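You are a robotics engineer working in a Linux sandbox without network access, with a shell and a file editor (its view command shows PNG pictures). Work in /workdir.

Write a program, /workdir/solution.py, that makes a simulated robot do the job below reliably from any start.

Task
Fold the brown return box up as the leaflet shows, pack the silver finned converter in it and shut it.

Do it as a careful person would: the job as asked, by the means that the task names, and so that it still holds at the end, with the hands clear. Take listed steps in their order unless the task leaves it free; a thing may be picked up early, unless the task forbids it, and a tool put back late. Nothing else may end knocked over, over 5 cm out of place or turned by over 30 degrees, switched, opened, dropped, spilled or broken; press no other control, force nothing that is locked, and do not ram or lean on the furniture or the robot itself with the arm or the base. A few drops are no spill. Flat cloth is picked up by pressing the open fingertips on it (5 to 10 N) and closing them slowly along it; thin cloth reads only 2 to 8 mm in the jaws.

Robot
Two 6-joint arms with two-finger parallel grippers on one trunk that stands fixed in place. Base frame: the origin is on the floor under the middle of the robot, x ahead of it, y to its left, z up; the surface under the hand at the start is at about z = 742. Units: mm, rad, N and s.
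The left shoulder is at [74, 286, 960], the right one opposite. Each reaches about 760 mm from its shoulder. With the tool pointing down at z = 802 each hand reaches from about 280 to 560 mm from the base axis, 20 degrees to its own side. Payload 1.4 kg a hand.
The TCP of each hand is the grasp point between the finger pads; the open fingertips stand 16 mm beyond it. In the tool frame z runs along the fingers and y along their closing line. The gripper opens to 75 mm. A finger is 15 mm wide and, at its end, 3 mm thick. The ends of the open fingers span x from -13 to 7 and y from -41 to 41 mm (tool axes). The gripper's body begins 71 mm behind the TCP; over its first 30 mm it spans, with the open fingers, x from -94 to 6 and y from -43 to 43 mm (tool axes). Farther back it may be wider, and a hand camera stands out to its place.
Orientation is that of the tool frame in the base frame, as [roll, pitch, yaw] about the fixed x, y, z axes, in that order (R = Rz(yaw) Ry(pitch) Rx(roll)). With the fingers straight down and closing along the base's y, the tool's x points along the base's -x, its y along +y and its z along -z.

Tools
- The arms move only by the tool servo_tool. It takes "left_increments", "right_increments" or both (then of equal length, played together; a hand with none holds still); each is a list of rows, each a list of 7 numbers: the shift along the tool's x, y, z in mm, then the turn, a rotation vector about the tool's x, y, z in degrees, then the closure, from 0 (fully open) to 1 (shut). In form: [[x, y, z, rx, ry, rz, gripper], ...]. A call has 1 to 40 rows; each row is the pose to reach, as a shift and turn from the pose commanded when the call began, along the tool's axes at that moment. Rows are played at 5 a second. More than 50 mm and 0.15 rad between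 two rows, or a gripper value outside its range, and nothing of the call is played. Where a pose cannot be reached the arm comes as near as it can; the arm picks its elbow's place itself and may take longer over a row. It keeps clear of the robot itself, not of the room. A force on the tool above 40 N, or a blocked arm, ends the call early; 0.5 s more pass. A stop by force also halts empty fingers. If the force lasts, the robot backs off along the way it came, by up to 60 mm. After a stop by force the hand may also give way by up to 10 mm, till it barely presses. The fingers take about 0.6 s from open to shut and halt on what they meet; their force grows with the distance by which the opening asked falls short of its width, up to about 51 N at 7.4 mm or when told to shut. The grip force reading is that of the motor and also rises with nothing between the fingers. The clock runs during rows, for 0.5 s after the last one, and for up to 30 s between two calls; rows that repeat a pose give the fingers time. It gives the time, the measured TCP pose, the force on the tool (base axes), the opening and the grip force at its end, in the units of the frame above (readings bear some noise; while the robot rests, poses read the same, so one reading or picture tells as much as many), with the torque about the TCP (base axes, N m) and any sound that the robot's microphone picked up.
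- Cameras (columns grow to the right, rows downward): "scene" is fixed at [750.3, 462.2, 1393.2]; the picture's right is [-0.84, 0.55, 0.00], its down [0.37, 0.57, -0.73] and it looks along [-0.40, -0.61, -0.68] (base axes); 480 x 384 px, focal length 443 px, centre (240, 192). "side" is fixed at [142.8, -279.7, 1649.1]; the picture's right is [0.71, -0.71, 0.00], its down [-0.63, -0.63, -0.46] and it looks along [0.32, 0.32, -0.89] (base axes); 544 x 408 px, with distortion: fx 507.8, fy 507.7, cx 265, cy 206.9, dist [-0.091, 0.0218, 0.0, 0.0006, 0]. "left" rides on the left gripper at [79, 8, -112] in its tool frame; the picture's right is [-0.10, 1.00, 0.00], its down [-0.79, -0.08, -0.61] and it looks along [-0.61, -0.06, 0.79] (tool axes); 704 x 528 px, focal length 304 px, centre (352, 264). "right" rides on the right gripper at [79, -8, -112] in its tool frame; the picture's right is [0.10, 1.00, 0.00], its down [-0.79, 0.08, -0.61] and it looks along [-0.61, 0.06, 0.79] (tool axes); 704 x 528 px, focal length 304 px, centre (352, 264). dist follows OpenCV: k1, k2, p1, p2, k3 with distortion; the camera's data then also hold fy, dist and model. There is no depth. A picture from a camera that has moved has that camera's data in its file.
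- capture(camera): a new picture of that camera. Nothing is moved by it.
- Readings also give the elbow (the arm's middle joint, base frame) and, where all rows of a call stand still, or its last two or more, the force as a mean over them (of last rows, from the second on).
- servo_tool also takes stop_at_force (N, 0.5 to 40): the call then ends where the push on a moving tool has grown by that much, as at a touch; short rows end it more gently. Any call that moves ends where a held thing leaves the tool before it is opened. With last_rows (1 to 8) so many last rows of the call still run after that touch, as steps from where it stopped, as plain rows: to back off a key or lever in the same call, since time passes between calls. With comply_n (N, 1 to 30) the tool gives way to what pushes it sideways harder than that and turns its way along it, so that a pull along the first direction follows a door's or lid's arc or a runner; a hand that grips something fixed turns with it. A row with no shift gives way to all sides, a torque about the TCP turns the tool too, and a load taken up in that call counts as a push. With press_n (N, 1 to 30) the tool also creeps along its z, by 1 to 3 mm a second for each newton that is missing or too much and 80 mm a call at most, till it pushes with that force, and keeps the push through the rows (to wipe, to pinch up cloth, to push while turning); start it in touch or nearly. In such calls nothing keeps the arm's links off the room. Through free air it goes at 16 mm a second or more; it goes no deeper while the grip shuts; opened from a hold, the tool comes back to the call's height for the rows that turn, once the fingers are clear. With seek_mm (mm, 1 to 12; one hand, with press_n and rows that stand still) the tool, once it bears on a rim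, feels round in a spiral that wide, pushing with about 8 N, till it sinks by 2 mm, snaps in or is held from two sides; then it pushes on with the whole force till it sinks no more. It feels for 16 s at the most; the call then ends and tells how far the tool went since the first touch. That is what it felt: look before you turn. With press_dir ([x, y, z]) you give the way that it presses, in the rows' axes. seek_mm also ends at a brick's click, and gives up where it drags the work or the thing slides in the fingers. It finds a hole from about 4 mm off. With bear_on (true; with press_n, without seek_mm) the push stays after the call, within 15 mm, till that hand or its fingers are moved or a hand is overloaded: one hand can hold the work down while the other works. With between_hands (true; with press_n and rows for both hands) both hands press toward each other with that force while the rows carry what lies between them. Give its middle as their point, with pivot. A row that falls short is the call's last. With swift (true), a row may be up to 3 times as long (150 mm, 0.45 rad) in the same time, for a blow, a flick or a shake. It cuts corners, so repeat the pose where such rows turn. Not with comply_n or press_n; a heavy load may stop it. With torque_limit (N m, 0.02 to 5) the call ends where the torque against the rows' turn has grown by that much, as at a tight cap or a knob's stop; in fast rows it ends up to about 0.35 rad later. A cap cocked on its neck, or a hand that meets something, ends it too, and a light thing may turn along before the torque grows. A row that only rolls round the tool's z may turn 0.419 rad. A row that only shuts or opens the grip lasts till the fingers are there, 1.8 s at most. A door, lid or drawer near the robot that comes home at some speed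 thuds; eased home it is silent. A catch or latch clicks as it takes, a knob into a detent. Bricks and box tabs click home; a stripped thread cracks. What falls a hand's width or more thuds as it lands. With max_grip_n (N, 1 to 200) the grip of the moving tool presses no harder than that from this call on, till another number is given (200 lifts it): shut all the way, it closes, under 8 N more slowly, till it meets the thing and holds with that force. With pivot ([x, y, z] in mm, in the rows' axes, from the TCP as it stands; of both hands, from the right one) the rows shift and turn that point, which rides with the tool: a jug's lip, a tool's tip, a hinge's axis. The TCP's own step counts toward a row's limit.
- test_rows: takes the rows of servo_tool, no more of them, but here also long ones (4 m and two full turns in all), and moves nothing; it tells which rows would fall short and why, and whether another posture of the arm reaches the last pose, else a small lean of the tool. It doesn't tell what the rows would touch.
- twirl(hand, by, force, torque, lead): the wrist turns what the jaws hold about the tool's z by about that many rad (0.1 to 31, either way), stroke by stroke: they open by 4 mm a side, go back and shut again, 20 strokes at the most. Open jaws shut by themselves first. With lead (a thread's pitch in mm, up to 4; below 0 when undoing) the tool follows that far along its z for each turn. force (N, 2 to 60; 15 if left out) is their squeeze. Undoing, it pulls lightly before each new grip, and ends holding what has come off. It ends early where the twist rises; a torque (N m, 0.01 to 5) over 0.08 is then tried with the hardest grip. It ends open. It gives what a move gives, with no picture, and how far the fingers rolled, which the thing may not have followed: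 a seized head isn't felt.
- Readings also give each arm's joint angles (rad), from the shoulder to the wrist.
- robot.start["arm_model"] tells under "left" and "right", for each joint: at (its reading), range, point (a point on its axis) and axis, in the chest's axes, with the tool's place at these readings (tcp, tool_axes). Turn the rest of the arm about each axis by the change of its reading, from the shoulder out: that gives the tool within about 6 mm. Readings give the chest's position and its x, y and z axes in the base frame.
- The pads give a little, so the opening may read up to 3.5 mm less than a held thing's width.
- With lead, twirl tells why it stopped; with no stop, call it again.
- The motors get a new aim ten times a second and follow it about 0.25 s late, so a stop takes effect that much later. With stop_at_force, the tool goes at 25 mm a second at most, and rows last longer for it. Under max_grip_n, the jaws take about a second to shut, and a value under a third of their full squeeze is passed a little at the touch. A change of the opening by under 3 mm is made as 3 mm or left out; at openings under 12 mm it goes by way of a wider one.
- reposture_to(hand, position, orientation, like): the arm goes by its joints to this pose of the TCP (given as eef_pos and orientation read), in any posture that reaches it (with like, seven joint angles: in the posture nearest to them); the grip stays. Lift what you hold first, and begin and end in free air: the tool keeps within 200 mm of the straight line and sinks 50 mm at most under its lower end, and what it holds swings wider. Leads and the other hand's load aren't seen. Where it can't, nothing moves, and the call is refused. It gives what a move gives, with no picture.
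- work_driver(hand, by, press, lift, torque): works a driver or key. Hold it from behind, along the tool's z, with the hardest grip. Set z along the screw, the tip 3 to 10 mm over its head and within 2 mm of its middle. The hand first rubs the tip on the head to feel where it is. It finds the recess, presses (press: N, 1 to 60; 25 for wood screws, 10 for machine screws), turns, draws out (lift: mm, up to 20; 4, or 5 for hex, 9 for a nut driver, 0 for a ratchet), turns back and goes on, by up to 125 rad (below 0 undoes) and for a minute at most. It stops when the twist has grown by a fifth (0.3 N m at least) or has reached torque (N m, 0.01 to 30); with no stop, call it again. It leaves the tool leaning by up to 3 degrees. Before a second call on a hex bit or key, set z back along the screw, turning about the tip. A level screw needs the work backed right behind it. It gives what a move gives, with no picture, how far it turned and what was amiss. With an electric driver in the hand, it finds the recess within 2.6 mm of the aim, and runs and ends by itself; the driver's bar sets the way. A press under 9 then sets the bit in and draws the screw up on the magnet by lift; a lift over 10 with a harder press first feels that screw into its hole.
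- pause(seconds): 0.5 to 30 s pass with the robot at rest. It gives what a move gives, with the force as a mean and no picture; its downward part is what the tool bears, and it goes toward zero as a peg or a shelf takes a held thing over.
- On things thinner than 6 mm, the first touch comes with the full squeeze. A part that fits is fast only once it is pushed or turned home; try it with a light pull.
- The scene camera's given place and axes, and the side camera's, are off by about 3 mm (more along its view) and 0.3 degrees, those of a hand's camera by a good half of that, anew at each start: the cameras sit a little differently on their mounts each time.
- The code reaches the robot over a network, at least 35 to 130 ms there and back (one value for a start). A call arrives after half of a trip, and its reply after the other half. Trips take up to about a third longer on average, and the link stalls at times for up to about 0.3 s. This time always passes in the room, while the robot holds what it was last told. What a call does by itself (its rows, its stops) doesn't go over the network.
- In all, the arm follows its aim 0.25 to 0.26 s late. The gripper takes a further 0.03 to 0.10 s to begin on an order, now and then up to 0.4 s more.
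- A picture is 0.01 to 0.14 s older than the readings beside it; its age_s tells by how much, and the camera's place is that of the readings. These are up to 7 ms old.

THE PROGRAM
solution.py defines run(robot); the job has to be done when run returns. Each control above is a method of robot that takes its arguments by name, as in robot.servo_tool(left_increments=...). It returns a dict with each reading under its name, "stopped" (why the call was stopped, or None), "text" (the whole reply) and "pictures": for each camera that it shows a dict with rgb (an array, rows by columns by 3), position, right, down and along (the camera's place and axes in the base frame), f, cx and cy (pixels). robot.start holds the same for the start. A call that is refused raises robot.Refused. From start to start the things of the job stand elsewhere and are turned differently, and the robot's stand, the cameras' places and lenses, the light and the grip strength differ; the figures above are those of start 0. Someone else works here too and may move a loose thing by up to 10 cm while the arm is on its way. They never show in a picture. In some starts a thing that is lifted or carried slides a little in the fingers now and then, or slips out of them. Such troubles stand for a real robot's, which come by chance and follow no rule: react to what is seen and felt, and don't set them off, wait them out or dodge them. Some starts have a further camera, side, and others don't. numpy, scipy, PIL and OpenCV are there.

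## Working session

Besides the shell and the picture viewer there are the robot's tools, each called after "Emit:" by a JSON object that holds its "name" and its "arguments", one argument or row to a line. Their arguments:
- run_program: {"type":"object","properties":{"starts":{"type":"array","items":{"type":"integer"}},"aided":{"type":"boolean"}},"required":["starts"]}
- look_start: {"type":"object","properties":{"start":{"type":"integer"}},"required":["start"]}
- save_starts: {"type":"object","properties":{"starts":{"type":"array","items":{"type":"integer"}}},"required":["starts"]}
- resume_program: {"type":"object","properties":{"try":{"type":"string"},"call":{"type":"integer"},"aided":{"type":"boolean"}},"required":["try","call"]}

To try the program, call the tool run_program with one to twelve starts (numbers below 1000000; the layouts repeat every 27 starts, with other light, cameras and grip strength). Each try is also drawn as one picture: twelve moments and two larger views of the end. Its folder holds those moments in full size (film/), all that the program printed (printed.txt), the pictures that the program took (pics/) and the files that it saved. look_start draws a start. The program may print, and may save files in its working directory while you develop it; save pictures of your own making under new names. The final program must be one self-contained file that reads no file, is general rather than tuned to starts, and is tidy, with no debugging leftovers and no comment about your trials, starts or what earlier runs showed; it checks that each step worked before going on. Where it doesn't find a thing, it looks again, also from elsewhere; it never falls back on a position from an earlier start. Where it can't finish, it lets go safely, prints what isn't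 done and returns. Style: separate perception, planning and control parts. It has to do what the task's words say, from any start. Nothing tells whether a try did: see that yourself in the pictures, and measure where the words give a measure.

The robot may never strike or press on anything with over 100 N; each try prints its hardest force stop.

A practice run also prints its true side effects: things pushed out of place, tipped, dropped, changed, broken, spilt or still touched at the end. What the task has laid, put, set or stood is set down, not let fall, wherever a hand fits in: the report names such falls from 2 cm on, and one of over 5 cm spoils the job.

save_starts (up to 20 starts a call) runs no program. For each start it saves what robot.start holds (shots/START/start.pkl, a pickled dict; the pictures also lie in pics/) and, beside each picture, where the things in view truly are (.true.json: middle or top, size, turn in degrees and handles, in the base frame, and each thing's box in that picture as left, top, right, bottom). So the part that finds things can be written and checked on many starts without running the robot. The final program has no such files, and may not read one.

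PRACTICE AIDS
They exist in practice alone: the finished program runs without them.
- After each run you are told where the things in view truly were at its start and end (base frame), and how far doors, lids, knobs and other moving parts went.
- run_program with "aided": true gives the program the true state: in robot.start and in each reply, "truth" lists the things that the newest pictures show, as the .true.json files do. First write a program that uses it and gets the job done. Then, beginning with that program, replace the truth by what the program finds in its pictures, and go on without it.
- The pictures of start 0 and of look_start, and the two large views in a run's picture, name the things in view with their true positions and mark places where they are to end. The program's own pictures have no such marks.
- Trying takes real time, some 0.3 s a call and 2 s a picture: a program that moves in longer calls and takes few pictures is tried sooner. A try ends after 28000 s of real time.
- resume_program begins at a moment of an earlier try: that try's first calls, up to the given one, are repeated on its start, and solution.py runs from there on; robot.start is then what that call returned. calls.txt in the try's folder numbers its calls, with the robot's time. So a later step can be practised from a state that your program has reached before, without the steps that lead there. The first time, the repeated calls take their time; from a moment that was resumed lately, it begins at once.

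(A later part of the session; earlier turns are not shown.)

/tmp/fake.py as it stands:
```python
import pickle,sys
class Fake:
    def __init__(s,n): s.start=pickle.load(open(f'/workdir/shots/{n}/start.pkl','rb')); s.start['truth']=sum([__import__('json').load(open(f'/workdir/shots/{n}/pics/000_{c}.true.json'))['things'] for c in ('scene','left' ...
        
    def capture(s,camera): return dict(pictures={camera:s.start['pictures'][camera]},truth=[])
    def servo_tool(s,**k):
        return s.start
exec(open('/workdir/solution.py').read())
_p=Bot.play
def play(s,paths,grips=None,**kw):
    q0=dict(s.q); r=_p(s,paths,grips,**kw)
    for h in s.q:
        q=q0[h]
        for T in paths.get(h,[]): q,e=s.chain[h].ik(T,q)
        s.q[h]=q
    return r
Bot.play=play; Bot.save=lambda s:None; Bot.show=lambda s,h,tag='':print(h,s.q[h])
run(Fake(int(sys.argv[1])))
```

```bash
cd /workdir; cat dev/e19.py dev/e20.py dev/e21.py dev/e22.py
```

```text
START, FROM = 1, ('054_start1', 'raise_lid')
def swing(g, h, s, e, goal, th=80):
    wall = HAND[s] + ' side'; name = HAND[s] + (' front ear' if e < 0 else ' back ear'); th0 = angle(g, wall, 68); now = angle(g, name, 0)
    def at(a, th, opening, up=0, flip=1):
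        return in_panel(g.B, name, {wall: th, name: a}, (e * 79, s * (81.5 + 17 + up)), (0, -s, 0), (-e * flip, 0, 0), opening)
    first = lambda a, flip, up: Aim(pose(at(a, th, 0, 0, flip).T[:3, :3], at(now, th0, 0, up).T[:3, 3]), 36)
    d = 5 * np.sign(goal - now); runs = []
    for flip in (1, -1):
        for skew in range(0, 10):
            A = np.arange(now + skew * d, goal + d / 2, d); n = reach(g, h, [first(A[0], flip, 55)] + [at(a, th, 0, 0, flip) for a in A]) - 1
            if n > 0: runs.append((n + skew, -skew, flip, A[:n])); break
    _, _, flip, A = max(runs, key=lambda r: r[:3]); print('swing', name, flip, A[0], A[-1])
    g.move(h, [first(A[0], flip, 55), first(A[0], flip, 2)], hold=1); g.show(h, 'down', g.B)
    g.move(h, [at(A[0], th - 2, 14, 0, flip), at(A[0], th, 0, 0, flip)], 8, 2); g.show(h, 'pinch %.1f' % g.last[h + '_opening'], g.B)
    g.move(h, [at(a, th, 0, 0, flip) for a in A], 8, 2); g.show(h, 'turned', g.B)
    rest = 0.62 * A[-1] - d
    g.move(h, [at(a, th, 0, 0, flip) for a in np.arange(A[-1], rest, -1.4 * d)] + [at(rest, th - 4, 20, 0, flip)] * 3 + [at(rest, th - 4, 24, 55, flip)], 12); g.show(h, 'off', g.B)
def ears(g):
    g.move('right', park(g, -1)); unhold(g, 1)
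    for s in (-1, 1):
        hold(g, -s, 150, -s * 72, 15, az=70, tilt=40, opening=40); swing(g, HAND[s], s, -1, 160); swing(g, HAND[s], s, 1, -130, 88); g.move(HAND[s], park(g, s)); unhold(g, -s)
def props(g):
    press(g, 'right', -105, 0, 15, 0, 44, 50)
    for s in (1, -1): swing(g, 'left', s, 1, -130, 88)
    g.move('left', park(g, 1)); unhold(g, -1); g.snap('left'); g.snap('right')
def holder(g, force=27, u=34, v=12):
    at = lambda z, f=0: pad(g, u, z, -44, 0, 0, -f, v, 0)
    g.move('left', [at(70), at(16)], hold=1)
    g.move('left', [at(5), at(5, force / 2), at(5, force)], 5, 1); g.show('left', 'hold', g.B); locate(g)
V = 12
def front_up(g):
    holder(g); h = 'right'; N = 12
    at = lambda u, z, fu=0, fz=0: pad(g, u, z, 6, 40, fu, fz, V)
    g.move(h, [at(-139, 70), at(-138, 14)], hold=1)
    g.move(h, at(-136, 1, 0, -3), 5, 1)
    g.move(h, [at(-129, 0, 2, -3), at(-128, 0, 0.4 * N, -3), at(-127, 0, 0.7 * N, -4), at(-127, 0, N, -4)], 3, 1); g.show(h, 'push', g.B)
    def arc(t):
        p = apply(chain(0.4 * t, 0.6 * t)['inner wall'], (-129, 0, 0)); z = p[2]
        return at(p[0] + 2, z, np.interp(z, [15, 50], [N, 5]), np.interp(z, [0, 10, 30, 50], [1, 2, 1.5, 1.5]))
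    g.move(h, [arc(t) for t in np.arange(0, 24.1, 2)], 5, 1); g.show(h, 'lift', g.B)
    g.move(h, [arc(t) for t in np.arange(26, 60.1, 3)], 5, 1); g.show(h, 'lift', g.B)
    g.move(h, [at(-95, 54, 3.5, 1), at(-60, 62, 3, 0)], 5, 1); g.show(h, 'lift', g.B)
    g.move(h, [at(-95, 52), at(-125, 52), at(-155, 45)], 8); g.show(h, 'rest', g.B); g.snap(h)
def on_chain(g, w, b, tilt, opening, f, rho=25, pull=0):
    wt = np.interp(b, [0, 20, 70, 150, 180], [0, 10, 58, 72, 90])
    F = panel_frames({'front wall': w, 'wall top': wt, 'inner wall': b - wt})['inner wall']; p = apply(F, (-94 - rho, 0, 0)); n = F[:3, 2] * f + F[:3, 0] * pull; c, s_ = cs(tilt)
    back = np.interp(w + b, [120, 200], [3, 0])
    return pad(g, p[0] - back * c, p[2] - back * s_, tilt, opening, n[0], n[2], V, 1)
def bend(g):
    h = 'right'; at = lambda *a, **k: on_chain(g, *a, **k)
    tip = lambda u, z, fu=0, fz=0: pad(g, u, z, 32, 34, fu, fz, V, 1)
    g.move(h, [tip(-150, 45), tip(-135, 30), tip(-118, 32), tip(-106, 38, 2, 1), tip(-94, 48, 2.5, 1)], 8, 1); g.show(h, 'seat', g.B)
    g.move(h, [at(w, 10, 32, 34, 2.6) for w in range(62, 87, 6)], 6, 1); g.show(h, 'up', g.B)
    for b, tilt, opening, f in ((15, 32, 34, 4), (35, 32, 36, 5.5), (55, 32, 38, 6), (72, 30, 39, 7), (85, 30, 39, 8)):
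        g.follow(h, [at(92, b, tilt, opening, f)], 2, 2, tag='roll %d' % b, B=g.B)
    g.bias[h] *= 0
    g.move(h, [at(90, 60, 32, 40, 2), at(75, 45, 32, 40, 0), tip(-60, 68), tip(-95, 66)], 8, 1); g.show(h, 'rest', g.B); g.snap(h)
def roll(g):
    h = 'right'; at = lambda *a, **k: on_chain(g, *a, rho=28, **k)
    g.move(h, [at(w, b, 32, 42, f) for w, b, f in ((40, 40, 0), (46, 44, 0), (58, 52, 1), (70, 60, 2))], 6, 1); g.show(h, 'up', g.B)
    for w, b, tilt, opening, f in ((80, 68, 32, 42, 3), (85, 76, 32, 42, 4), (87, 90, 28, 42, 7), (88, 104, 20, 40, 8), (88, 120, 10, 36, 8)):
        g.follow(h, [at(w, b, tilt, opening, f)], 2, 2, tag='roll %d' % b, B=g.B)
        if b == 104: g.snap(h)
        if not FAKE and not 70 < angle(g, 'front wall', 90) < 112: return
    g.bias[h] *= 0
    g.move(h, [pad(g, -51.5, 8, 0, 29, 0, -5, V)], 4, 1); g.show(h, 'down', g.B)
    g.move(h, [pad(g, -51, 7, 0, 20, 0, -2, V), pad(g, -51, 9, 0, 14, 0, 1, V)], 1, 1); g.show(h, 'squeeze %.1f' % g.last[h + '_opening'], g.B)
def click(g):
    h = 'right'
    def at(z, fz=0, o=0): return pad(g, -45.7, z, 0, o, 0, fz, V, 0)
    for n in (16, 24, 34, 50):
        g.move(h, [at(8, 3, 15), at(19, 3, 15)], 3, 1, options=dict(max_grip_n=200)); g.show(h, 'lift %.1f' % g.last[h + '_opening'], g.B)
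        g.move(h, at(18), 2, 5, options=dict(max_grip_n=n)); g.show(h, 'grip %d %.1f' % (n, g.last[h + '_opening']), g.B)
        g.move(h, [at(17, -0.5 * n), at(14, -min(n, 28)), at(6, -min(n, 28))], 2, 2); g.show(h, 'push %.1f' % g.last[h + '_opening'], g.B)
        if 'click' in g.last['text']: break
    g.move(h, [at(10, 0, 20)] * 3 + [at(70, 0, 28)], 8, 2, options=dict(max_grip_n=200)); g.show(h, 'off', g.B); g.snap(h)
STAGES = [drag, left_side, right_side, ears, turn, front_up, bend, roll, click]

def bar(g, force=24):
    at = lambda z, f=0: pad(g, -35, z, 70, 0, 0, -f, -10, 0)
    g.move('right', [at(80), at(48)], hold=1)
    g.move('right', [at(40), at(40, force / 2), at(40, force)], 5, 1); g.show('right', 'bar', g.B); locate(g)
def swing_in(g, h, s, now, goal=172, th=88):
    wall = HAND[s] + ' side'; name = HAND[s] + ' back ear'; now = angle(g, name, now)
    def at(a, opening, up=0, flip=1):
        c, n = cs(9)
        return in_panel(g.B, name, {wall: th, name: a}, (81, s * (81.5 + 19 + up)), (n, -s * c, 0), (-flip * c, -flip * s * n, 0), opening)
    first = lambda a, flip, up: Aim(pose(at(a, 0, 0, flip).T[:3, :3], at(now, 0, up).T[:3, 3]), 36)
    runs = []
    for flip in (1, -1):
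        for skew in range(0, 10):
            A = np.arange(now + skew * 5, goal + 2.5, 5); n = reach(g, h, [first(A[0], flip, 55)] + [at(a, 0, 0, flip) for a in A]) - 1
            if n > 0: runs.append((n + skew, -skew, flip, A[:n])); break
    _, _, flip, A = max(runs, key=lambda r: r[:3]); print('swing', name, flip, A[0], A[-1])
    g.move(h, [first(A[0], flip, 55), first(A[0], flip, 2)], hold=1); g.show(h, 'down', g.B)
    g.move(h, [at(A[0], 14, 0, flip), at(A[0], 0, 0, flip)], 8, 2); g.show(h, 'pinch %.1f' % g.last[h + '_opening'], g.B)
    g.move(h, [at(a, 0, 0, flip) for a in A], 8, 2); g.show(h, 'turned', g.B)
    rest = 0.62 * A[-1] - 5
    g.move(h, [at(a, 0, 0, flip) for a in np.arange(A[-1], rest, -7)] + [at(rest, 20, 0, flip)] * 3 + [at(rest, 24, 55, flip)], 12); g.show(h, 'off', g.B)
    return A[-1], rest
def back_ears(g):
    g.move('left', ease(g, 'left') + [rise(g, 'left', 80)]); bar(g)
    for s in (1, -1):
        top, rest = swing_in(g, 'left', s, -55)
        if top < 155: swing_in(g, 'left', s, rest)
    g.move('left', park(g, 1)); g.snap('left')

def pitched(g, p): return g.B @ shift([-50.5, 0, 0]) @ pose(ry(-p), [0, 0, 0]) @ shift([50.5, 0, 0]) @ inv(g.B)
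def clamp(g):
    h = 'right'; at = lambda z, o, f=0: pad(g, -45.7, z, 0, o, 0, -f, 0, 0)
    g.move(h, ease(g, h) + [rise(g, h, 40)], 10, 1); locate(g)
    g.move(h, [at(85, 36), at(52, 36)], hold=1); g.move(h, at(14, 36), 10, 1)
    g.move(h, at(14, 0), 10, 6, options=dict(max_grip_n=30)); g.show(h, 'clamp %.1f' % g.last[h + '_opening'], g.B); locate(g)
def raise_lid(g):
    clamp(g); H = g.now['right']; h = 'left'
    g.move('right', Aim(pitched(g, 10) @ H.T, 0), 5, 1, turn=0.04); g.show('right', 'pitched', g.B)
    def at(r, e, f=0):
        c, n = cs(e); return pad(g, 49 + r * c, 1.5 + r * n, -np.interp(e, [20, 70], [56, 45]), 0, -f * n, f * c, 0, 0)
    g.move(h, [pad(g, 235, 90, -56, 0, 0, 0, 0, 0), pad(g, 232, 18, -56, 0, 0, 0, 0, 0)], hold=1)
    g.move(h, [at(135, 6), at(132, 14, 1), at(130, 20, 1)], 8, 1); g.show(h, 'under', g.B)
    g.move('right', Aim(H.T, 0, (0, 0, -8)), 5, 1, turn=0.04); g.show('right', 'level', g.B)
    g.move(h, [at(np.interp(e, [20, 60], [130, 115]), e, 1.4) for e in range(25, 81, 5)], 10, 1); g.show(h, 'up', g.B)
    g.move(h, [at(115, e, 1.6) for e in (85, 90, 95, 100)], 10, 2); g.show(h, 'top', g.B)
    g.move(h, [at(115, e) for e in range(90, 29, -10)] + [pad(g, 215, 60, -50, 0, 0, 0, 0, 0), pad(g, 215, 150, -45, 0, 0, 0, 0, 0)], 15, 1); g.show(h, 'off', g.B); g.snap('left'); g.snap('scene')
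STAGES += [back_ears, raise_lid]

def lid_angles(g, bw=43, l=1): return {'back wall': angle(g, 'back wall', bw), 'lid': angle(g, 'lid', l)}

def wing(g, s, now, goal, leans, flips, least=0):
    h = 'left'; name = HAND[s] + ' lid wing'; L = lid_angles(g); now = angle(g, name, now)
    def at(a, lean, flip, opening, up=0):
        c, n = cs(lean)
        return in_panel(g.B, name, {**L, name: a}, (144 + up * c, s * (100 + up * n)), (-c, -s * n, 0), (flip * n, -flip * s * c, 0), opening)
    def first(a, lean, flip, up):
        T = at(a, lean, flip, 0).T; return Aim(pose(T[:3, :3], at(now, lean, flip, 0).T[:3, 3] - T[:3, 2] * up), 44)
    runs = []
    for lean in leans:
        for flip in flips:
            for skew in range(least, 51, 5):
                A = np.arange(now + skew, goal + 2.5, 5); n = reach2(g, h, [first(A[0], lean, flip, 50)] + [at(a, lean, flip, 0) for a in A]) - 1
                if n > 0: runs.append((min(A[n - 1], 165 if flip > 0 else 125), lean, -skew, flip, A[:n])); break
    top, lean, _, flip, A = max(runs, key=lambda r: r[:4]); A = A[A <= top]; print('wing', s, 'lean', lean, 'flip', flip, A[0], A[-1])
    hop(g, h, first(A[0], lean, flip, 50)); g.move(h, [first(A[0], lean, flip, 2)], 12, 1); g.show(h, 'down', g.B)
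    g.move(h, [at(A[0], lean, flip, 14), at(A[0], lean, flip, 0)], 8, 2); g.show(h, 'pinch %.1f' % g.last[h + '_opening'], g.B)
    for part in (A[A <= 135], A[(A > 135) & (A <= 150)], A[A > 150]):
        if len(part): g.move(h, [at(a, lean, flip, 0) for a in part], 8, 2); g.show(h, 'turned %d' % part[-1], g.B)
    rest = 0.6 * (min(A[-1], 160) - 13)
    g.move(h, [at(a, lean, flip, 0) for a in np.arange(A[-1], rest, -7)] + [at(rest, lean, flip, 20)] * 3 + [at(rest, lean, flip, 24, 50)], 12); g.show(h, 'off', g.B)
    return A[-1], rest
def shift_box(g, goal):
    h = 'right'; H = g.now[h]; B = box_pose([*goal[:2], np.radians(goal[2])]); T = B @ inv(g.B) @ H.T
    g.move(h, [Aim(shift([0, 0, 4]) @ H.T, 0), Aim(shift([0, 0, 4]) @ T, 0), Aim(T, 0, (0, 0, -10))], 10, 2, turn=0.06); g.B = B; locate(g); g.show(h, 'moved', g.B)
def wings(g):
    shift_box(g, (445, -10, 118))
    wing(g, 1, 0, 165, (25,), (1,), 35); wing(g, -1, 0, 165, (25,), (1,))
    hop(g, 'left', pad(g, 215, 150, -45, 75, 0, 0, 0, 0)); g.snap('left')
STAGES += [wings]
START, FROM = 1, ('058_start1', 'pack')
def unclamp(g):
    at = lambda z, o: pad(g, -45.7, z, 0, o, 0, 0, 0, 0)
    g.move('right', [at(14, 0)], 10, 1); g.move('right', [at(14, 30)] * 3 + [at(80, 30)], 12, 1, options=dict(max_grip_n=200)); locate(g)
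def flap(g, top=140, v=40):
    unclamp(g); bar(g); h = 'left'; e0 = angle(g, 'back wall', 36)
    def at(a, opening, up=0, e=None):
        e = np.interp(a, [0, 40, 100], [e0, e0 - 2, 8]) if e is None else e
        return in_panel(g.B, 'lid flap', {'back wall': e, 'lid flap': a}, (188 + up, v), (-1, 0, 0), (0, 1, 0), opening)
    A = np.arange(0, top + 1, 5); n = reach2(g, h, [at(0, 36, 45)] + [at(a, 0) for a in A]) - 1; A = A[:n]; print('flap to', A[-1])
    hop(g, h, at(0, 36, 45)); g.move(h, at(0, 36, 1), 12, 1); g.show(h, 'down', g.B)
    g.move(h, [at(0, 14), at(0, 0)], 8, 2); g.show(h, 'pinch %.1f' % g.last[h + '_opening'], g.B)
    for part in (A[A <= 60], A[(A > 60) & (A <= 110)], A[A > 110]):
        if len(part): g.move(h, [at(a, 0) for a in part], 8, 2); g.show(h, 'turned %d' % part[-1], g.B)
    rest = 0.6 * (A[-1] - 15)
    g.move(h, [at(a, 0) for a in np.arange(A[-1], rest, -7)] + [at(rest, 0, e=28)] + [at(rest, 20, e=28)] * 3 + [at(rest, 24, 45, e=28)], 12); g.show(h, 'off', g.B)
    hop(g, h, Aim(park(g, 1, 150).T, 75)); g.snap('left'); g.snap('scene')
def pack(g):
    h = 'right'; g.move(h, ease(g, h) + [rise(g, h, 50)], 10, 1); locate(g)
    for k in range(3):
        t = g.truth.get('silver finned converter', dict(centre=(328, -130), yaw=19)); C = box_pose([*t['centre'][:2], np.radians(t['yaw'])])
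        at = lambda z, o: spot(C, (0, 0, z), DOWN, o)
        if k: g.move(h, at(70, 75), 12, 1)
        else: hop(g, h, at(70, 75))
        g.move(h, at(3, 75), 12, 1); g.show(h, 'down', C)
        g.move(h, at(3, 0), 12, 5, options=dict(max_grip_n=200)); g.show(h, 'grip %.1f %.0f' % (g.last[h + '_opening'], g.last[h + '_gripper_force']), C)
        for z in (12, 30, 56):
            g.move(h, [at(z, 0)], 8, 1); g.show(h, 'lifted %.1f' % g.last[h + '_opening'], C); print(g.truth.get('silver finned converter', {}).get('centre'))
        if FAKE or g.last[h + '_opening'] > 40: break
    put = lambda z, o, f=0: pad(g, 1.7, z, 0, o, 0, f, 0, 0)
    g.move(h, put(58, 0, 2), 20, 1); g.follow(h, [put(52, 0, 2)], tag='over', B=g.B)
    g.move(h, [Aim(shift(g.bias[h] * [1, 1, 0]) @ put(7, 0).T, 0, (0, 0, -3))], 6, 2); g.show(h, 'set', g.B); print(g.truth.get('silver finned converter'))
    T = g.now[h].T; g.bias[h] *= 0
    g.move(h, [Aim(T, 57)] * 4 + [Aim(shift([0, 0, 70]) @ T, 57)], 10, 1); g.show(h, 'off', g.B); g.snap(h); print(g.truth.get('silver finned converter'))
def poke(g, u, z, tilt, fu=0, fz=0, v=10, skew=25): return spot(g.B, (u, v, z), rz(skew) @ ry(tilt) @ rz(-90) @ DOWN, 0, (fu, 0, fz))
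def on_lid(g, bw, l, s, f, tilt=45, v=0):
    F = panel_frames({'back wall': bw, 'lid': l})['lid']; p = apply(F, (87 + s, 0, -2)); n = F[:3, 2] * f
    return poke(g, p[0], p[2], tilt, n[0], n[2], skew=np.interp(bw + l, [40, 100], [25, 10]))
def over(g):
    g.move('right', pad(g, -45, 95, 30, 0, 0, 0, -10, 0)); bar(g, 20); h = 'left'
    hop(g, h, poke(g, 195, 85, 56)); g.move(h, [poke(g, 185, 20, 56), poke(g, 155, 18, 56)], 12, 1); g.show(h, 'under', g.B)
    g.move(h, [on_lid(g, e, 0, np.interp(e, [20, 70], [68, 58]), 1.5, np.interp(e, [20, 70], [56, 45])) for e in range(15, 91, 5)], 10, 1); g.show(h, 'up', g.B)
    g.move(h, [on_lid(g, 90, l, 56, np.interp(l, [0, 12], [1.8, 3])) for l in range(0, 46, 5)], 6, 1); g.show(h, 'over', g.B); g.snap('left'); g.snap('right')
def tuck(g):
    L, R = 'left', 'right'; tip = lambda u, z, tilt, f=0: pad(g, u, z, tilt, 0, f, 0, 0, 0)
    g.move(R, ease(g, R) + [tip(-45, 55, 68), tip(-80, 55, 50), tip(-80, 52, 15)], 10, 1); g.show(R, 'ready', g.B); locate(g)
    g.follow(L, [on_lid(g, 90, l, 56, 3) for l in (55, 63)], 1.5, 3, tag='lid', B=g.B)
    g.follow(R, [tip(-62, 49, 15)], 2, 2, tag='near', B=g.B)
    g.follow(R, [tip(-48, 46, 15, 1.5), tip(-36, 44, 22, 3)], 1.5, 3, tag='flap', B=g.B); g.snap('left'); g.snap('right')
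    g.follow(L, [on_lid(g, 90, l, 56, 3.5) for l in (70, 77)], 1.5, 3, tag='lid', B=g.B); g.snap('left'); g.snap('right')
def shut(g):
    L, R = 'left', 'right'; g.bias[R] *= 0
    g.move(R, [pad(g, -60, 60, 30, 0, 0, 0, 0, 0), pad(g, -100, 90, 35, 0, 0, 0, 0, 0)], 8, 1); g.show(R, 'away', g.B)
    g.follow(L, [on_lid(g, 90, l, 56, f) for l, f in ((84, 5), (90, 8))], 1.5, 2, tag='lid', B=g.B); g.bias[L] *= 0
    g.move(L, on_lid(g, 90, 90, 56, 12), 4, 3); g.show(L, 'pressed', g.B)
    g.move(L, ease(g, L) + [rise(g, L, 60)], 5, 1); g.show(L, 'off', g.B); g.snap('left'); g.snap('right'); g.pause(5); g.show(L, 'later', g.B)
STAGES += [flap, pack, over, tuck, shut]
START, FROM = 1, ('056_start1', 'wings')
def flatten(g, s):
    h = 'left'; L = lid_angles(g, 36); k = 0 if s > 0 else 15; c, n = cs(k); z = np.array([-c, -n, 0]); x = np.array([-n, c, 0])
    def at(ell, opening, low=0, back=0, f=0, dip=5):
        F = g.B @ panel_frames(L)['lid']; R = ry(-dip) @ np.array([x, np.cross(z, x), z]).T
        p = np.array([137, s * (77 - ell), low + opening / 2]) - back * R[:, 2]
        return Aim(F @ pose(R, p), opening, F[:3, 1] * -s * f)
    a, b = (-38, 16) if s > 0 else (-28, 30)
    hop(g, h, at(a, 60, -26, 75)); g.move(h, [at(a, 60, -26), at(a, 28, -8)], 10, 2); g.show(h, 'beside', g.B)
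    g.move(h, [at(a + 20, 28, -7), at(a + 32, 24, -2, f=1.5)], 5, 1); g.show(h, 'sweep', g.B)
    g.move(h, [at(b, 21, 1, f=2.5)], 5, 2); g.show(h, 'swept', g.B)
    g.move(h, [at(b, 0, 5, dip=0)], 5, 5); g.show(h, 'squeezed %.1f' % g.last[h + '_opening'], g.B); g.snap(h)
    g.move(h, [at(b, 22)] * 2 + [at(b - 10, 60, -14)] * 2 + [at(b - 10, 60, -14, 85)], 12, 1); g.show(h, 'off', g.B); locate(g)
def squeeze(g):
    shift_box(g, (390, 50, 82)); H = g.now['right']; g.move('right', Aim(H.T, 0, (0, 0, -20)), 5, 1); locate(g)
    flatten(g, 1); flatten(g, -1)
STAGES.insert(STAGES.index(flap), squeeze)
def gate(g): assert FAKE or min(angle(g, 'left lid wing', 0), angle(g, 'right lid wing', 0)) > 86
STAGES.insert(STAGES.index(flap), gate)
START, FROM = 1, ('061_start1', 'tuck')
def shut(g):
    L, R = 'left', 'right'; g.bias[R] *= 0
    g.move(R, [pad(g, -60, 60, 30, 0, 0, 0, 0, 0), pad(g, -100, 90, 35, 0, 0, 0, 0, 0)], 8, 1); g.show(R, 'away', g.B)
    at = lambda z, f=0: pad(g, -31, z, 72, 0, 0, -f, -10, 0)
    g.move(R, [at(75), at(58)], hold=1); g.move(R, [at(41), at(41, 5), at(41, 8)], 4, 2); g.show(R, 'bar', g.B)
    g.bias[L] *= 0; g.move(L, [rise(g, L, 15), rise(g, L, 70)], 5, 1); g.show(L, 'left off', g.B)
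    print({k: v['now'] for k, v in g.truth.items() if k in ('lid', 'back wall', 'lid flap')})
    for dz in (0, 4, 8, 14, 50):
        g.move(R, at(41 + dz), 3, 3); g.show(R, 'up %d' % dz, g.B)
    g.pause(20); g.show(L, 'later', g.B)
STAGES[-1] = shut
```

```bash
cd /workdir; cat dev/clear.py dev/fake.py dev/e2.py dev/calib3.py dev/mk.sh; ls shots/1 shots/1/pics; cat shots/1/pics/*left*.true.json | head -c 3500
```

```text
# offline clearance model
from scipy.spatial import cKDTree
def _box(x, y, d, step=6):
    g = [np.linspace(a, b, max(2, int(abs(b - a) / step) + 1)) for a, b in (x, y, d)]
    P = np.stack(np.meshgrid(*g, indexing='ij'), -1).reshape(-1, 3)
    on = sum((P[:, i] == g[i][0]) | (P[:, i] == g[i][-1]) for i in range(3)) > 0
    return P[on] * [1, 1, -1]
_F = []
for d in np.r_[0:30:3, 30:82:6]:
    x0 = np.interp(d, [0, 20, 40, 58, 66], [-6, -20, -40, -65, -94]); t = np.interp(d, [0, 20, 40, 60], [3, 6, 13, 27])
    for x in np.linspace(x0, 7, int((7 - x0) / 5) + 2):
        _F += [(x, 0, -d), (x, t, -d)]
_F = np.array(_F)
_BODY = np.vstack([_box((-90, 6), (-48, 48), (82, 107), 8), _box((60, 102), (-24, 24), (108, 150), 8), _box((-14, 66), (-4, 4), (129, 137), 8)] +
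                  [[(-44 + 31 * np.cos(a), 31 * np.sin(a), -d) for a in np.arange(0, 6.28, .4)] for d in range(107, 200, 10)])
def hand_points(opening):
    f = _F + [0, opening / 2, 0]
    return np.vstack([f, f * [1, -1, 1], _BODY])
def arm_points(m, q):
    _, P, _ = m.chain.frames(q + m.x[:6]); P = P + m.x[6:9]
    seg = lambda a, b: [a + (b - a) * t for t in np.linspace(0, 1, 8)]
    return np.array(seg(P[2], P[3]) + seg(P[3], P[4]) + seg(P[4], P[5]))
def panel_gap(P, B, angles, skip=()):
    best = (1e9, '')
    for name, F in panel_frames(angles).items():
        if name in skip: continue
        L = apply(inv(B @ F), P); poly = np.array(PANELS[name][3]); lo, hi = np.r_[poly.min(0), 0], np.r_[poly.max(0), 3]
        d = np.linalg.norm(np.maximum(np.maximum(lo - L, L - hi), 0), axis=1).min()
        best = min(best, (d, name))
    return best
STAND = (200, -200)
def scenery_gap(P):
    L = P - [*STAND, 740]
    boxes = [((305, 525, 0), (420, 660, 78)), ((150, -112, 0), (270, -8, 26)), ((45, -115, 0), (115, -45, 27)), ((140, -230, 0), (270, -120, 80)), ((455, -400, 0), (700, 900, 300))]
    return min(np.linalg.norm(np.maximum(np.maximum(np.array(lo) - L, L - hi), 0), axis=1).min() for lo, hi in boxes)
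def clearance(rig, Q):
    n = len(next(iter(Q.values()))); worst = dict(hands=1e9, shelf=1e9, table=1e9, joint=1e9, scenery=1e9)
    for k in range(n):
        H, A = {}, {}
        for h in HANDS:
            q, a = (Q[h][k][0], Q[h][k][2]) if h in Q else (rig.qd[h], rig.now[h])
            L = hand_points(a.opening); H[h] = apply(rig.model[h].tip(q), L); A[h] = arm_points(rig.model[h], q)
            worst['table'] = min(worst['table'], H[h][L[:, 2] < -30, 2].min() - 740)
            S = H[h]; worst['shelf'] = min(worst['shelf'], np.hypot(np.maximum(S[:, 0] - 165, 0), np.maximum(S[:, 2] - 855, 0)).min())
            worst['scenery'] = min(worst['scenery'], scenery_gap(S))
            if h in Q:
                c = rig.model[h].chain; worst['joint'] = min(worst['joint'], np.degrees(np.minimum(Q[h][k][1] - c.lo, c.hi - Q[h][k][1]).min()))
        tl, tr = cKDTree(H['left']), cKDTree(H['right'])
        d = min(tl.query(H['right'])[0].min(), tl.query(A['right'])[0].min() - 40, tr.query(A['left'])[0].min() - 40, cKDTree(A['left']).query(A['right'])[0].min() - 70)
        worst['hands'] = min(worst['hands'], d)
    bad = {k: round(v) for k, v in worst.items() if v < dict(hands=15, shelf=15, table=8, joint=3, scenery=15)[k]}
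    if bad: print('   !! call', rig.calls + 1, bad)
import sys,pickle,numpy as np
src=open('/workdir/solution.py').read(); G={}; exec(src,G); exec(open('/workdir/dev/clear.py').read(),G); G['CHECK']=G['clearance']; G['FROM']=None; G['FAKE']=True
from scipy.spatial.transform import Rotation as Rot
class R:
    class Refused(Exception): pass
    def __init__(s,n):
        s.start=pickle.load(open(f'/workdir/shots/{n}/start.pkl','rb')); s.cur={k:v for k,v in s.start.items() if k not in('truth','arm_model')}
        s.cur['text']='time_s'; s.cur['stopped']=None
        s.ch={h:G['Chain'](s.start,h) for h in('left','right')}
    def servo_tool(s,**k):
        s.cur=dict(s.cur)
        for h in('left','right'):
            rows=k.get(h+'_increments')
            if not rows: continue
            assert len(rows)<=40
            T0=G['read_pose'](s.cur,h); q=np.array(s.cur[h+'_joint angles'])[G['Chain'].JOINTS]; prev=np.eye(4)
            for r in rows:
                D=G['pose'](Rot.from_rotvec(np.radians(r[3:6])).as_matrix(),r[:3]); T=T0@D
                d=np.linalg.inv(prev)@D; prev=D
                assert np.linalg.norm(d[:3,3])<50 and np.linalg.norm(G['rotvec'](d[:3,:3]))<0.15,('row too long',d)
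                q,e=s.ch[h].ik(T,q,0)
            s.cur[h+'_eef_pos']=T[:3,3]; s.cur[h+'_orientation']=Rot.from_matrix(T[:3,:3]).as_euler('xyz'); s.cur[h+'_joint angles']=np.insert(q,2,0)
            n=len(rows); s.cur[h+'_opening']=75*(1-rows[-1][6])
        s.cur['time_s']+=n*.2+.5
        return s.cur
    def pause(s,seconds): return s.cur
    def capture(s,camera): return dict(pictures=s.start['pictures'])
import os; os.chdir('/tmp')
G['run'](R(int(sys.argv[1])))

def run(robot):
    b = Bot(robot); rng = np.random.default_rng(1)
    t = truth_of(robot.start)['box']; c = np.array(t['centre'])
    park = {'left': pose(tool(0, 0), [300, 400, 960]), 'right': pose(tool(0, 0), [300, -400, 980])}
    b.go(**park); b.snap('scene'); b.snap('side')
    for h, sg in (('left', 1), ('right', -1)):
        n = 0
        while n < 26:
            p = c + [rng.uniform(-70, 70), rng.uniform(-110, 110), rng.uniform(55, 170)]
            az = np.degrees(np.arctan2(p[1] - sg * 300, p[0] - 60))
            R = rz(az) @ ry(-rng.uniform(-10, 45)) @ rx(rng.uniform(-25, 25)) @ rz(rng.uniform(-95, 95)) @ DOWN
            T = pose(R, p)
            cam = apply(T, [79, 8 * sg, -112]); al = R @ [-.61, -.06 * sg, .79]
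            if al[2] > -0.5 or cam[0] < 200 or apply(T, [-94, 0, -71])[0] > c[0] + 130: continue
            hit = cam + al * (741 - cam[2]) / al[2]
            if np.linalg.norm(hit - c - [30, 0, 0]) > 150: continue
            path = interp(b.cmd[h], T, 35, 0.13)
            if not path_ok(b, h, path): continue
            b.play({h: path + [T]}, {h: 1.0}); b.snap(h); n += 1
        b.go(**{h: pose(b.cmd[h][:3, :3], b.cmd[h][:3, 3] * [1, 1, 0] + [-20, sg * 60, 900])})
        b.go(**{h: park[h]})
    b.save()
exec(open('dev/all.py').read())
from scipy.optimize import least_squares
V=pickle.load(open('dev/views.pkl','rb'))
def grav(c,q):
    T,P,A=c.frames(q)
    com=[(P[1]+P[2])/2,(P[2]+P[3])/2,P[3],P[4],P[5]+(T[:3,3]-P[5])*0.3]; m=[1.47,0.98,0.47,0.4,0.9]; first=[1,2,3,4,5]
    return np.array([sum(np.cross(com[i]-P[j],[0,0,-9.81e-3*m[i]])@A[j] for i in range(5) if first[i]>=j) for j in range(6)])
ST={}; CACHE={}
def data(s,h):
    if (s,h) in CACHE: return CACHE[s,h]
    if s not in ST: ST[s]=pickle.load(open(f'runs/005_start{s}/log.pkl','rb'))['start']
    c=Chain(ST[s],h); vs=[v for v in V if v['s']==s and v['h']==h]
    X=[inv(v['M'])@cam_pose(v['p']) for v in vs]; Xm=pose(Rot.from_matrix([x[:3,:3] for x in X]).mean().as_matrix(),np.mean([x[:3,3] for x in X],0))
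    rows=[]
    for i,v in enumerate(vs):
        M=cam_pose(v['p'])@inv(Xm); q=c.ik(M,v['q'],-.1)[0]; g=grav(c,q); dirn=np.sign(v['q']-vs[i-1]['q']); err=np.degrees(c.ik(v['cmd'],v['q'])[0]-q)
        Tt=trueT(s)@inv(v['T'])@inv(Xm)
        rows.append(dict(q=q,g=g,dirn=dirn,err=err,Tt=Tt,H=v['f']['H']))
    CACHE[s,h]=c,Xm,rows; return CACHE[s,h]
def basis(c,r,q):
    T,P,A=c.frames(q); p=T[:3,3]; k=1/57.3
    rot=lambda a,o:np.r_[np.cross(a,p-o)*k,a]
    J=np.array([rot(A[j],P[j]) for j in range(6)]).T
    tr=lambda a:np.r_[a,0,0,0]; I=np.eye(3)
    # link frames
    Rs=[];R=np.eye(3)
    for kx,a in zip(c.axis,q-c.at): R=R@rodrigues(kx,a); Rs.append(R)
    B=dict(off=J,grav=J*r['g'],gain=J*(q-[.7,.7,1.4,.8,1.5,0]),dirn=J*r['dirn'],err=J*r['err'],sgn=J*np.tanh(r['g']*10),sin=np.c_[J*np.sin(2*q),J*np.cos(2*q)],
      base=np.array([tr(a) for a in I]+[rot(a,np.array([400,0,740])) for a in I]).T,
      box=np.array([tr(a) for a in I[:2]]+[rot(I[2],np.array([400,0,740]))]).T,
      tool=np.array([tr(a) for a in T[:3,:3].T]+[rot(a,p) for a in T[:3,:3].T]).T,
      length=np.array([tr((P[2]-P[1])/264),tr((P[3]-P[2])/252)]).T,
      shift=np.array([tr(a) for R in Rs[:5] for a in R.T]).T,
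      tilt=np.array([rot(a,P[j]) for j,R in enumerate(Rs[:5]) for a in R.T]).T)
    return T,B
SIG=dict(off=3,grav=.2,gain=1,dirn=.2,err=.5,sgn=.3,sin=.3,base=2,box=.3,tool=2,length=2,shift=2,tilt=.5)
def fit(s,h,use,test=None):
    c,Xm,rows=data(s,h); off=np.zeros(6)
    for it in range(2):
        As,es,Ws=[],[],[]
        for r in rows:
            T,B=basis(c,r,r['q']+np.radians(off))
            e=np.r_[r['Tt'][:3,3]-T[:3,3],np.degrees(rotvec(r['Tt'][:3,:3]@T[:3,:3].T))]+B['off']@off
            # pnp covariance in these coordinates
            C=r['Tt']@Xm; R=C[:3,:3]; d=T[:3,3]-C[:3,3]; K=np.array([[0,-d[2],d[1]],[d[2],0,-d[0]],[-d[1],d[0],0]])
            G=np.block([[R,-K@R],[np.zeros((3,3)),R*57.3]]); cov=G@inv(r['H'])@G.T*2+np.diag([.3,.3,.3,.04,.04,.04])**2
            As.append(np.hstack([B[k] for k in use])); es.append(e); Ws.append(np.linalg.cholesky(inv(cov)).T)
        sig=np.concatenate([np.full(B[k].shape[1],SIG[k]) for k in use])
        A=np.vstack([W@a for W,a in zip(Ws,As)]); b=np.concatenate([W@e for W,e in zip(Ws,es)])
        Hh=A.T@A+np.diag(1/sig**2); x=np.linalg.solve(Hh,A.T@b); off=x[:6]
    loo=[]
    for W,a,e in zip(Ws,As,es):
        wa=W@a; xi=np.linalg.solve(Hh-wa.T@wa,A.T@b-wa.T@W@e); loo.append(e-a@xi)
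    i=0;o={}
    for k in use: o[k]=x[i:i+B[k].shape[1]]; i+=B[k].shape[1]
    ev=((A@x-b)**2).sum()+(x**2/sig**2).sum()+np.linalg.slogdet(Hh)[1]+2*np.log(sig).sum()
    return np.array(loo),o,ev
if __name__=='__main__':
  b0=['off','box','tool']
  for use in [b0]+[b0+[k] for k in ['base','grav','gain','dirn','err','sgn','sin','length','shift','tilt']]+[b0+['shift','tilt']+[k] for k in ['base','grav','gain','dirn','err','sgn','sin']]:
    es=[fit(s,h,use) for s in (0,1,15) for h in ('left','right')]
    print(use[3:],np.sqrt((np.vstack([e[0] for e in es])**2).mean(0)),round(sum(e[2] for e in es)))
#!/bin/bash
cd /workdir; cat dev/kin.py dev/base.py dev/model.py dev/track.py dev/arm.py dev/rig.py $(for f in "$@"; do echo dev/$f.py; done) > solution.py
shots/1:
pics
start.pkl

shots/1/pics:
000_left.json
000_left.png
000_left.true.json
000_right.json
000_right.png
000_right.true.json
000_scene.json
000_scene.png
000_scene.true.json
000_side.json
000_side.png
000_side.true.json
{"time_s": 0.0, "things": [{"name": "brown return box", "centre": [386.0, 92.0, 741.0], "size": [163.0, 98.0, 3.0], "yaw": -77.0, "tilt": 0, "foot_top_z": [740.0, 743.0], "box": [211, 76, 391, 213]}, {"name": "silver finned converter", "centre": [328.0, -132.0, 752.0], "size": [102.0, 50.0, 24.0], "yaw": 17.0, "tilt": 0, "foot_top_z": [740.0, 764.0], "box": [0, 42, 124, 168]}, {"name": "brown return box inside", "top": [387.0, 93.0, 743.0], "size": [136.0, 61.0], "yaw": -77.0}, {"name": "brown return box left side", "centre": [364.0, 191.0, 741.0], "moves": "turns", "axis": [0.98, 0.22, 0.0], "pivot": [368.0, 172.0, 741.0], "now": 0.0, "shut_open": [90.0, 0.0], "box": [367, 65, 425, 174]}, {"name": "brown return box left front ear", "centre": [296.0, 175.0, 741.0], "handles": [[281.0, 164.0, 741.0]],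 "moves": "turns", "axis": [-0.22, 0.98, 0.0], "pivot": [319.0, 181.0, 741.0], "now": -0.0, "shut_open": [90.0, 0.0], "box": [355, 1, 406, 80]}, {"name": "brown return box right front ear", "centre": [340.0, -21.0, 741.0], "handles": [[322.0, -20.0, 741.0]], "moves": "turns", "axis": [-0.22, 0.98, 0.0], "pivot": [363.0, -16.0, 741.0], "now": -0.0, "shut_open": [90.0, 0.0], "box": [159, 82, 210, 144]}, {"name": "brown return box left back ear", "centre": [430.0, 205.0, 741.0], "handles": [[447.0, 201.0, 741.0]], "moves": "turns", "axis": [0.22, -0.98, 0.0], "pivot": [408.0, 201.0, 741.0], "now": 0.0, "shut_open": [90.0, 0.0], "box": [392, 165, 426, 209]}, {"name": "brown return box front wall", "centre": [319.0, 77.0, 741.0], "moves": "turns", "axis": [-0.22, 0.98, 0.0], "pivot": [338.0, 82.0, 741.0], "now": -0.0, "shut_open": [90.0, 0.0], "box": [186, 22, 366, 131]}, {"name": "brown return box wall top", "centre": [297.0, 73.0, 741.0], "moves": "turns", "axis": [-0.22, 0.98, 0.0], "pivot": [301.0, 73.0, 741.0], "now": -0.0, "shut_open": [90.0, 0.0], "box": [185, 16, 350, 89]}, {"name": "brown return box back wall", "centre": [452.0, 107.0, 741.0], "moves": "turns", "axis": [0.22, -0.98, 0.0], "pivot": [434.0, 103.0, 741.0], "now": 0.0, "shut_open": [90.0, 0.0], "box": [258, 177, 397, 236]}, {"name": "brown return box inner wall", "centre": [276.0, 68.0, 741.0], "handles": [[266.0, 66.0, 741.0]], "moves": "turns", "axis": [-0.22, 0.98, 0.0], "pivot": [294.0, 72.0, 741.0], "now": 0.0, "shut_open": [90.0, 0.0], "box": [162, 0, 348, 81]}, {"name": "brown return box right side", "centre": [408.0, -6.0, 741.0], "moves": "turns", "axis": [-0.98, -0.22, 0.0], "pivot": [404.0, 13.0, 741.0], "now": 0.0, "shut_open": [90.0, 0.0], "box": [182, 133, 256, 218]}, {"name": "brown return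 box left lid wing", "centre": [497.0, 209.0, 741.0], "handles": [[503.0, 220.0, 741.0]], "moves": "turns", "axis": [0.98, 0.22, 0.0], "pivot": [497.0, 196.0, 741.0], "now": 0.0, "shut_open": [90.0, 0.0], "box": [395, 211, 428, 260]}, {"name": "brown return box lid", "centre": [514.0, 121.0, 741.0], "moves": "turns", "axis": [0.22, -0.98, 0.0], "pivot": [471.0, 111.0, 741.0], "now": 0.0, "shut_open": [90.0, 0.0], "box": [278, 208, 408, 285]}, {"name": "burnt fan", "centre": [279.0, -280.0, 754.0], "size": [69.0, 60.0, 25.0], "yaw": -96.0, "tilt": 0, "foot_top_z": [742.0, 767.0]}, {"name": "tray", "centre": [410.0, -260.0, 754.0], "size": [104.0, 120.0, 24.0], "yaw": -90.0, "tilt": 0, "foot_top_z": [742.0, 766.0], "box": [0, 139, 90, 247]}]}
```

```bash
cd /workdir; ls runs; cat runs/061_start1/printed.txt | head -120; python3 -c "
import pickle
s=pickle.load(open('shots/1/start.pkl','rb'))
print(s.keys()); print(s['text'][:1500]); print({k:(v if k!='rgb' else v.shape) for k,v in s['pictures']['left'].items()})
"
```

```text
003_start0
004_start0
005_start0
005_start1
005_start15
006_start1
007_start1
008_start1
009_start1
010_start1
011_start1
012_start1
013_start1
014_start1
015_start1
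016_start1
017_start1
018_start1
019_start1
020_start1
021_start1
022_start1
023_start1
024_start1
025_start1
026_start1
027_start1
028_start1
029_start1
030_start1
031_start1
032_start1
033_start1
034_start1
035_start1
036_start1
037_start1
038_start1
039_start1
040_start1
041_start1
042_start1
043_start1
044_start1
045_start1
046_start1
047_start1
048_start1
049_start1
050_start1
051_start1
052_start1
053_start1
054_start1
055_start1
056_start1
057_start1
058_start1
059_start1
060_start1
061_start1
062_start1
063_start1
moved r -44.6 0.4 12.5 F 0.4 0.3 -10.1 |ls=90 rs=90 lfe=90 rfe=90 lbe=88 rbe=84 llw=84 rlw=84 fw=90 bw=36 wt=94 iw=86 lf=-1| 395 43 83 0
beside l 119.8 115.2 57.5 F -1.5 0.1 -1.1 || 
sweep l 117.0 80.5 60.3 F -1.0 -1.1 -0.8 |llw=129 lf=1| 395 43 82 0
swept l 115.3 56.8 63.0 F -0.7 -1.9 -0.8 |llw=145 bw=38| 396 44 82 0
squeezed 6.2 l 119.7 54.5 58.4 F -0.3 1.1 0.3 |llw=172| 
off l 173.7 72.3 120.5 F 0.6 -0.3 0.4 |llw=94 bw=36| 
beside l 119.6 -106.0 61.5 F -1.1 -0.5 -1.1 || 
sweep l 115.5 -73.1 59.4 F 0.1 1.7 -0.1 |rlw=129| 
swept l 112.6 -41.0 58.3 F 0.3 1.7 -0.1 |rlw=142 bw=37| 
squeezed 5.6 l 117.9 -39.0 52.3 F -0.3 -1.3 1.1 |rlw=172 l=-3| 397 45 81 0
off l 172.7 -31.9 113.3 F 1.1 0.5 1.6 |rlw=94 bw=35 l=-2| 
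== squeeze call 173 t=464
== gate call 173 t=464
bar r -36.7 -8.0 40.9 F 1.1 -0.2 -23.3 |iw=84| 398 45 81 0
flap to 140
down l 166.8 39.5 79.6 F -1.3 -0.1 -0.7 || 
pinch 2.0 l 165.7 39.5 78.1 F -0.9 0.1 -0.4 |bw=34| 
turned 60 l 162.1 38.1 73.5 F 0.9 0.2 -3.2 |bw=25 l=3 lf=54| 
turned 110 l 165.4 39.1 33.3 F 0.8 -0.0 -0.6 |bw=8 l=1 lf=108| 
turned 140 l 161.3 38.8 27.0 F 0.3 -0.1 0.3 |lf=138| 
off l 148.6 43.7 112.6 F -0.6 -0.5 3.7 |bw=23 l=-1 lf=73| 
== flap call 187 t=496
down r 1.9 -0.3 5.9 F -0.1 -0.1 -1.6 || 397 45 81 0
grip 49.6 56 r 1.6 -0.5 5.9 F -0.1 0.0 -1.7 || 
lifted 49.6 r -0.9 -1.6 6.1 F 0.1 0.0 3.3 || 
[327.0, -133.0, 752.0]
lifted 49.6 r -3.3 -2.2 24.3 F 0.2 0.1 4.0 || 
[325.0, -134.0, 771.0]
lifted 49.6 r -1.0 -1.6 49.2 F 0.1 0.0 3.6 || 
[327.0, -133.0, 796.0]
over k1 o50 r 1.2 0.0 51.8 F 0.5 0.0 0.1 || 
set r -0.5 -1.0 9.0 F 0.6 0.2 -4.1 || 
{'name': 'silver finned converter', 'centre': [398.0, 44.0, 755.0], 'size': [102.0, 50.0, 24.0], 'yaw': -9.0, 'tilt': 1, 'foot_top_z': [743.0, 768.0]}
off r -0.8 0.9 70.3 F -0.1 -0.1 2.6 || 
{'name': 'silver finned converter', 'centre': [398.0, 44.0, 755.0], 'size': [102.0, 50.0, 24.0], 'yaw': -9.0, 'tilt': 0, 'foot_top_z': [743.0, 767.0]}
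== pack call 200 t=521
bar r -35.7 -7.9 41.2 F 0.2 -0.1 -19.1 || 
under l 156.1 10.1 17.3 F -1.2 -1.1 -1.1 || 
up l 51.7 11.4 99.4 F -1.0 0.3 0.1 |lbe=89 rbe=89 bw=87 l=6| 
over l 11.8 9.8 83.5 F -2.6 -0.2 -2.8 |bw=91 l=41| 
== over call 209 t=540
ready r -80.8 -0.8 53.6 F 0.1 0.1 -0.4 || 
lid k2 o0 l 3.9 10.0 75.8 F -1.2 -0.0 -2.8 |l=52| 397 44 81 0
lid k0 o0 l 1.5 9.3 67.3 F -1.3 -0.1 -3.4 |l=61| 
near k0 o0 r -62.8 -1.1 50.4 F -0.0 0.1 -0.4 || 
flap k2 o0 r -45.8 -1.4 46.0 F 1.1 0.2 -0.7 |lf=85| 
flap k2 o0 r -36.5 -1.2 42.1 F 1.7 0.6 1.5 |lf=103| 
lid k2 o0 l -0.9 9.2 63.3 F -6.0 -1.3 -8.2 |l=65 lf=100| 
lid k2 o0 l -4.1 10.6 48.4 F 0.1 1.2 -1.6 |bw=86 l=87 lf=90| 397 44 82 0
== tuck call 231 t=561
away r -99.5 0.4 87.5 F -1.1 0.1 1.6 || 
lid k1 o0 l -5.0 11.1 46.0 F 0.1 1.1 -1.9 |l=89 lf=89| 
lid k1 o0 l -4.1 12.4 38.2 F -0.7 0.5 -4.2 |bw=87 l=97 lf=82| 
pressed l -1.7 10.8 37.3 F -1.0 -0.2 -10.6 || 
off l -6.5 10.4 99.1 F 0.4 0.1 0.4 || 
later l -6.5 10.1 99.3 F 0.3 0.0 0.3 || 
== shut call 241 t=578
dict_keys(['stopped', 'text', 'time_s', 'left_eef_pos', 'left_orientation', 'left_force', 'left_ft_torque', 'left_opening', 'left_gripper_force', 'left_joint angles', 'left_elbow', 'right_eef_pos', 'right_orientation', 'right_force', 'right_ft_torque', 'right_opening', 'right_gripper_force', 'right_joint angles', 'right_elbow', 'chest position', 'chest axes', 'pictures', 'arm_model'])
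time_s: 0.0
left_eef_pos: [359.1, 161.2, 951.1]
left_orientation: [-3.14, -0.005, 3.14]
left_force: [-0.4, -0.1, -0.8]
left_ft_torque: [-0.02, 0.01, -0.02]
left_opening: 75.0
left_gripper_force: 0.0
left_joint angles: [0.382, 0.386, 0.0, 1.478, 1.281, 1.567, 0.382]
left_elbow: [171.2, 254.9, 1205.0]
right_eef_pos: [318.4, -97.4, 951.3]
right_orientation: [3.138, -0.002, -3.138]
right_force: [0.1, 0.0, -0.6]
right_ft_torque: [0.03, 0.01, 0.0]
right_opening: 75.0
right_gripper_force: 0.1
right_joint angles: [0.588, 0.356, 0.0, 1.518, 1.267, 1.567, 0.586]
right_elbow: [153.0, -238.2, 1206.9]
chest position: [0.1, 0.1, 960.1]
chest axes: [[1.0, 0.0, 0.0], [0.0, 1.0, 0.0], [0.0, 0.0, 1.0]]
{'position': array([ 280.7,  168.9, 1064.2]), 'right': array([ 0.0994,  0.995 , -0.0013]), 'down': array([ 0.7895, -0.0781,  0.6089]), 'along': array([ 0.6057, -0.0616, -0.7933]), 'f': 303.8, 'cx': 352.0, 'cy': 264.0, 'age_s': 0.048, 'rgb': (528, 704, 3)}
```

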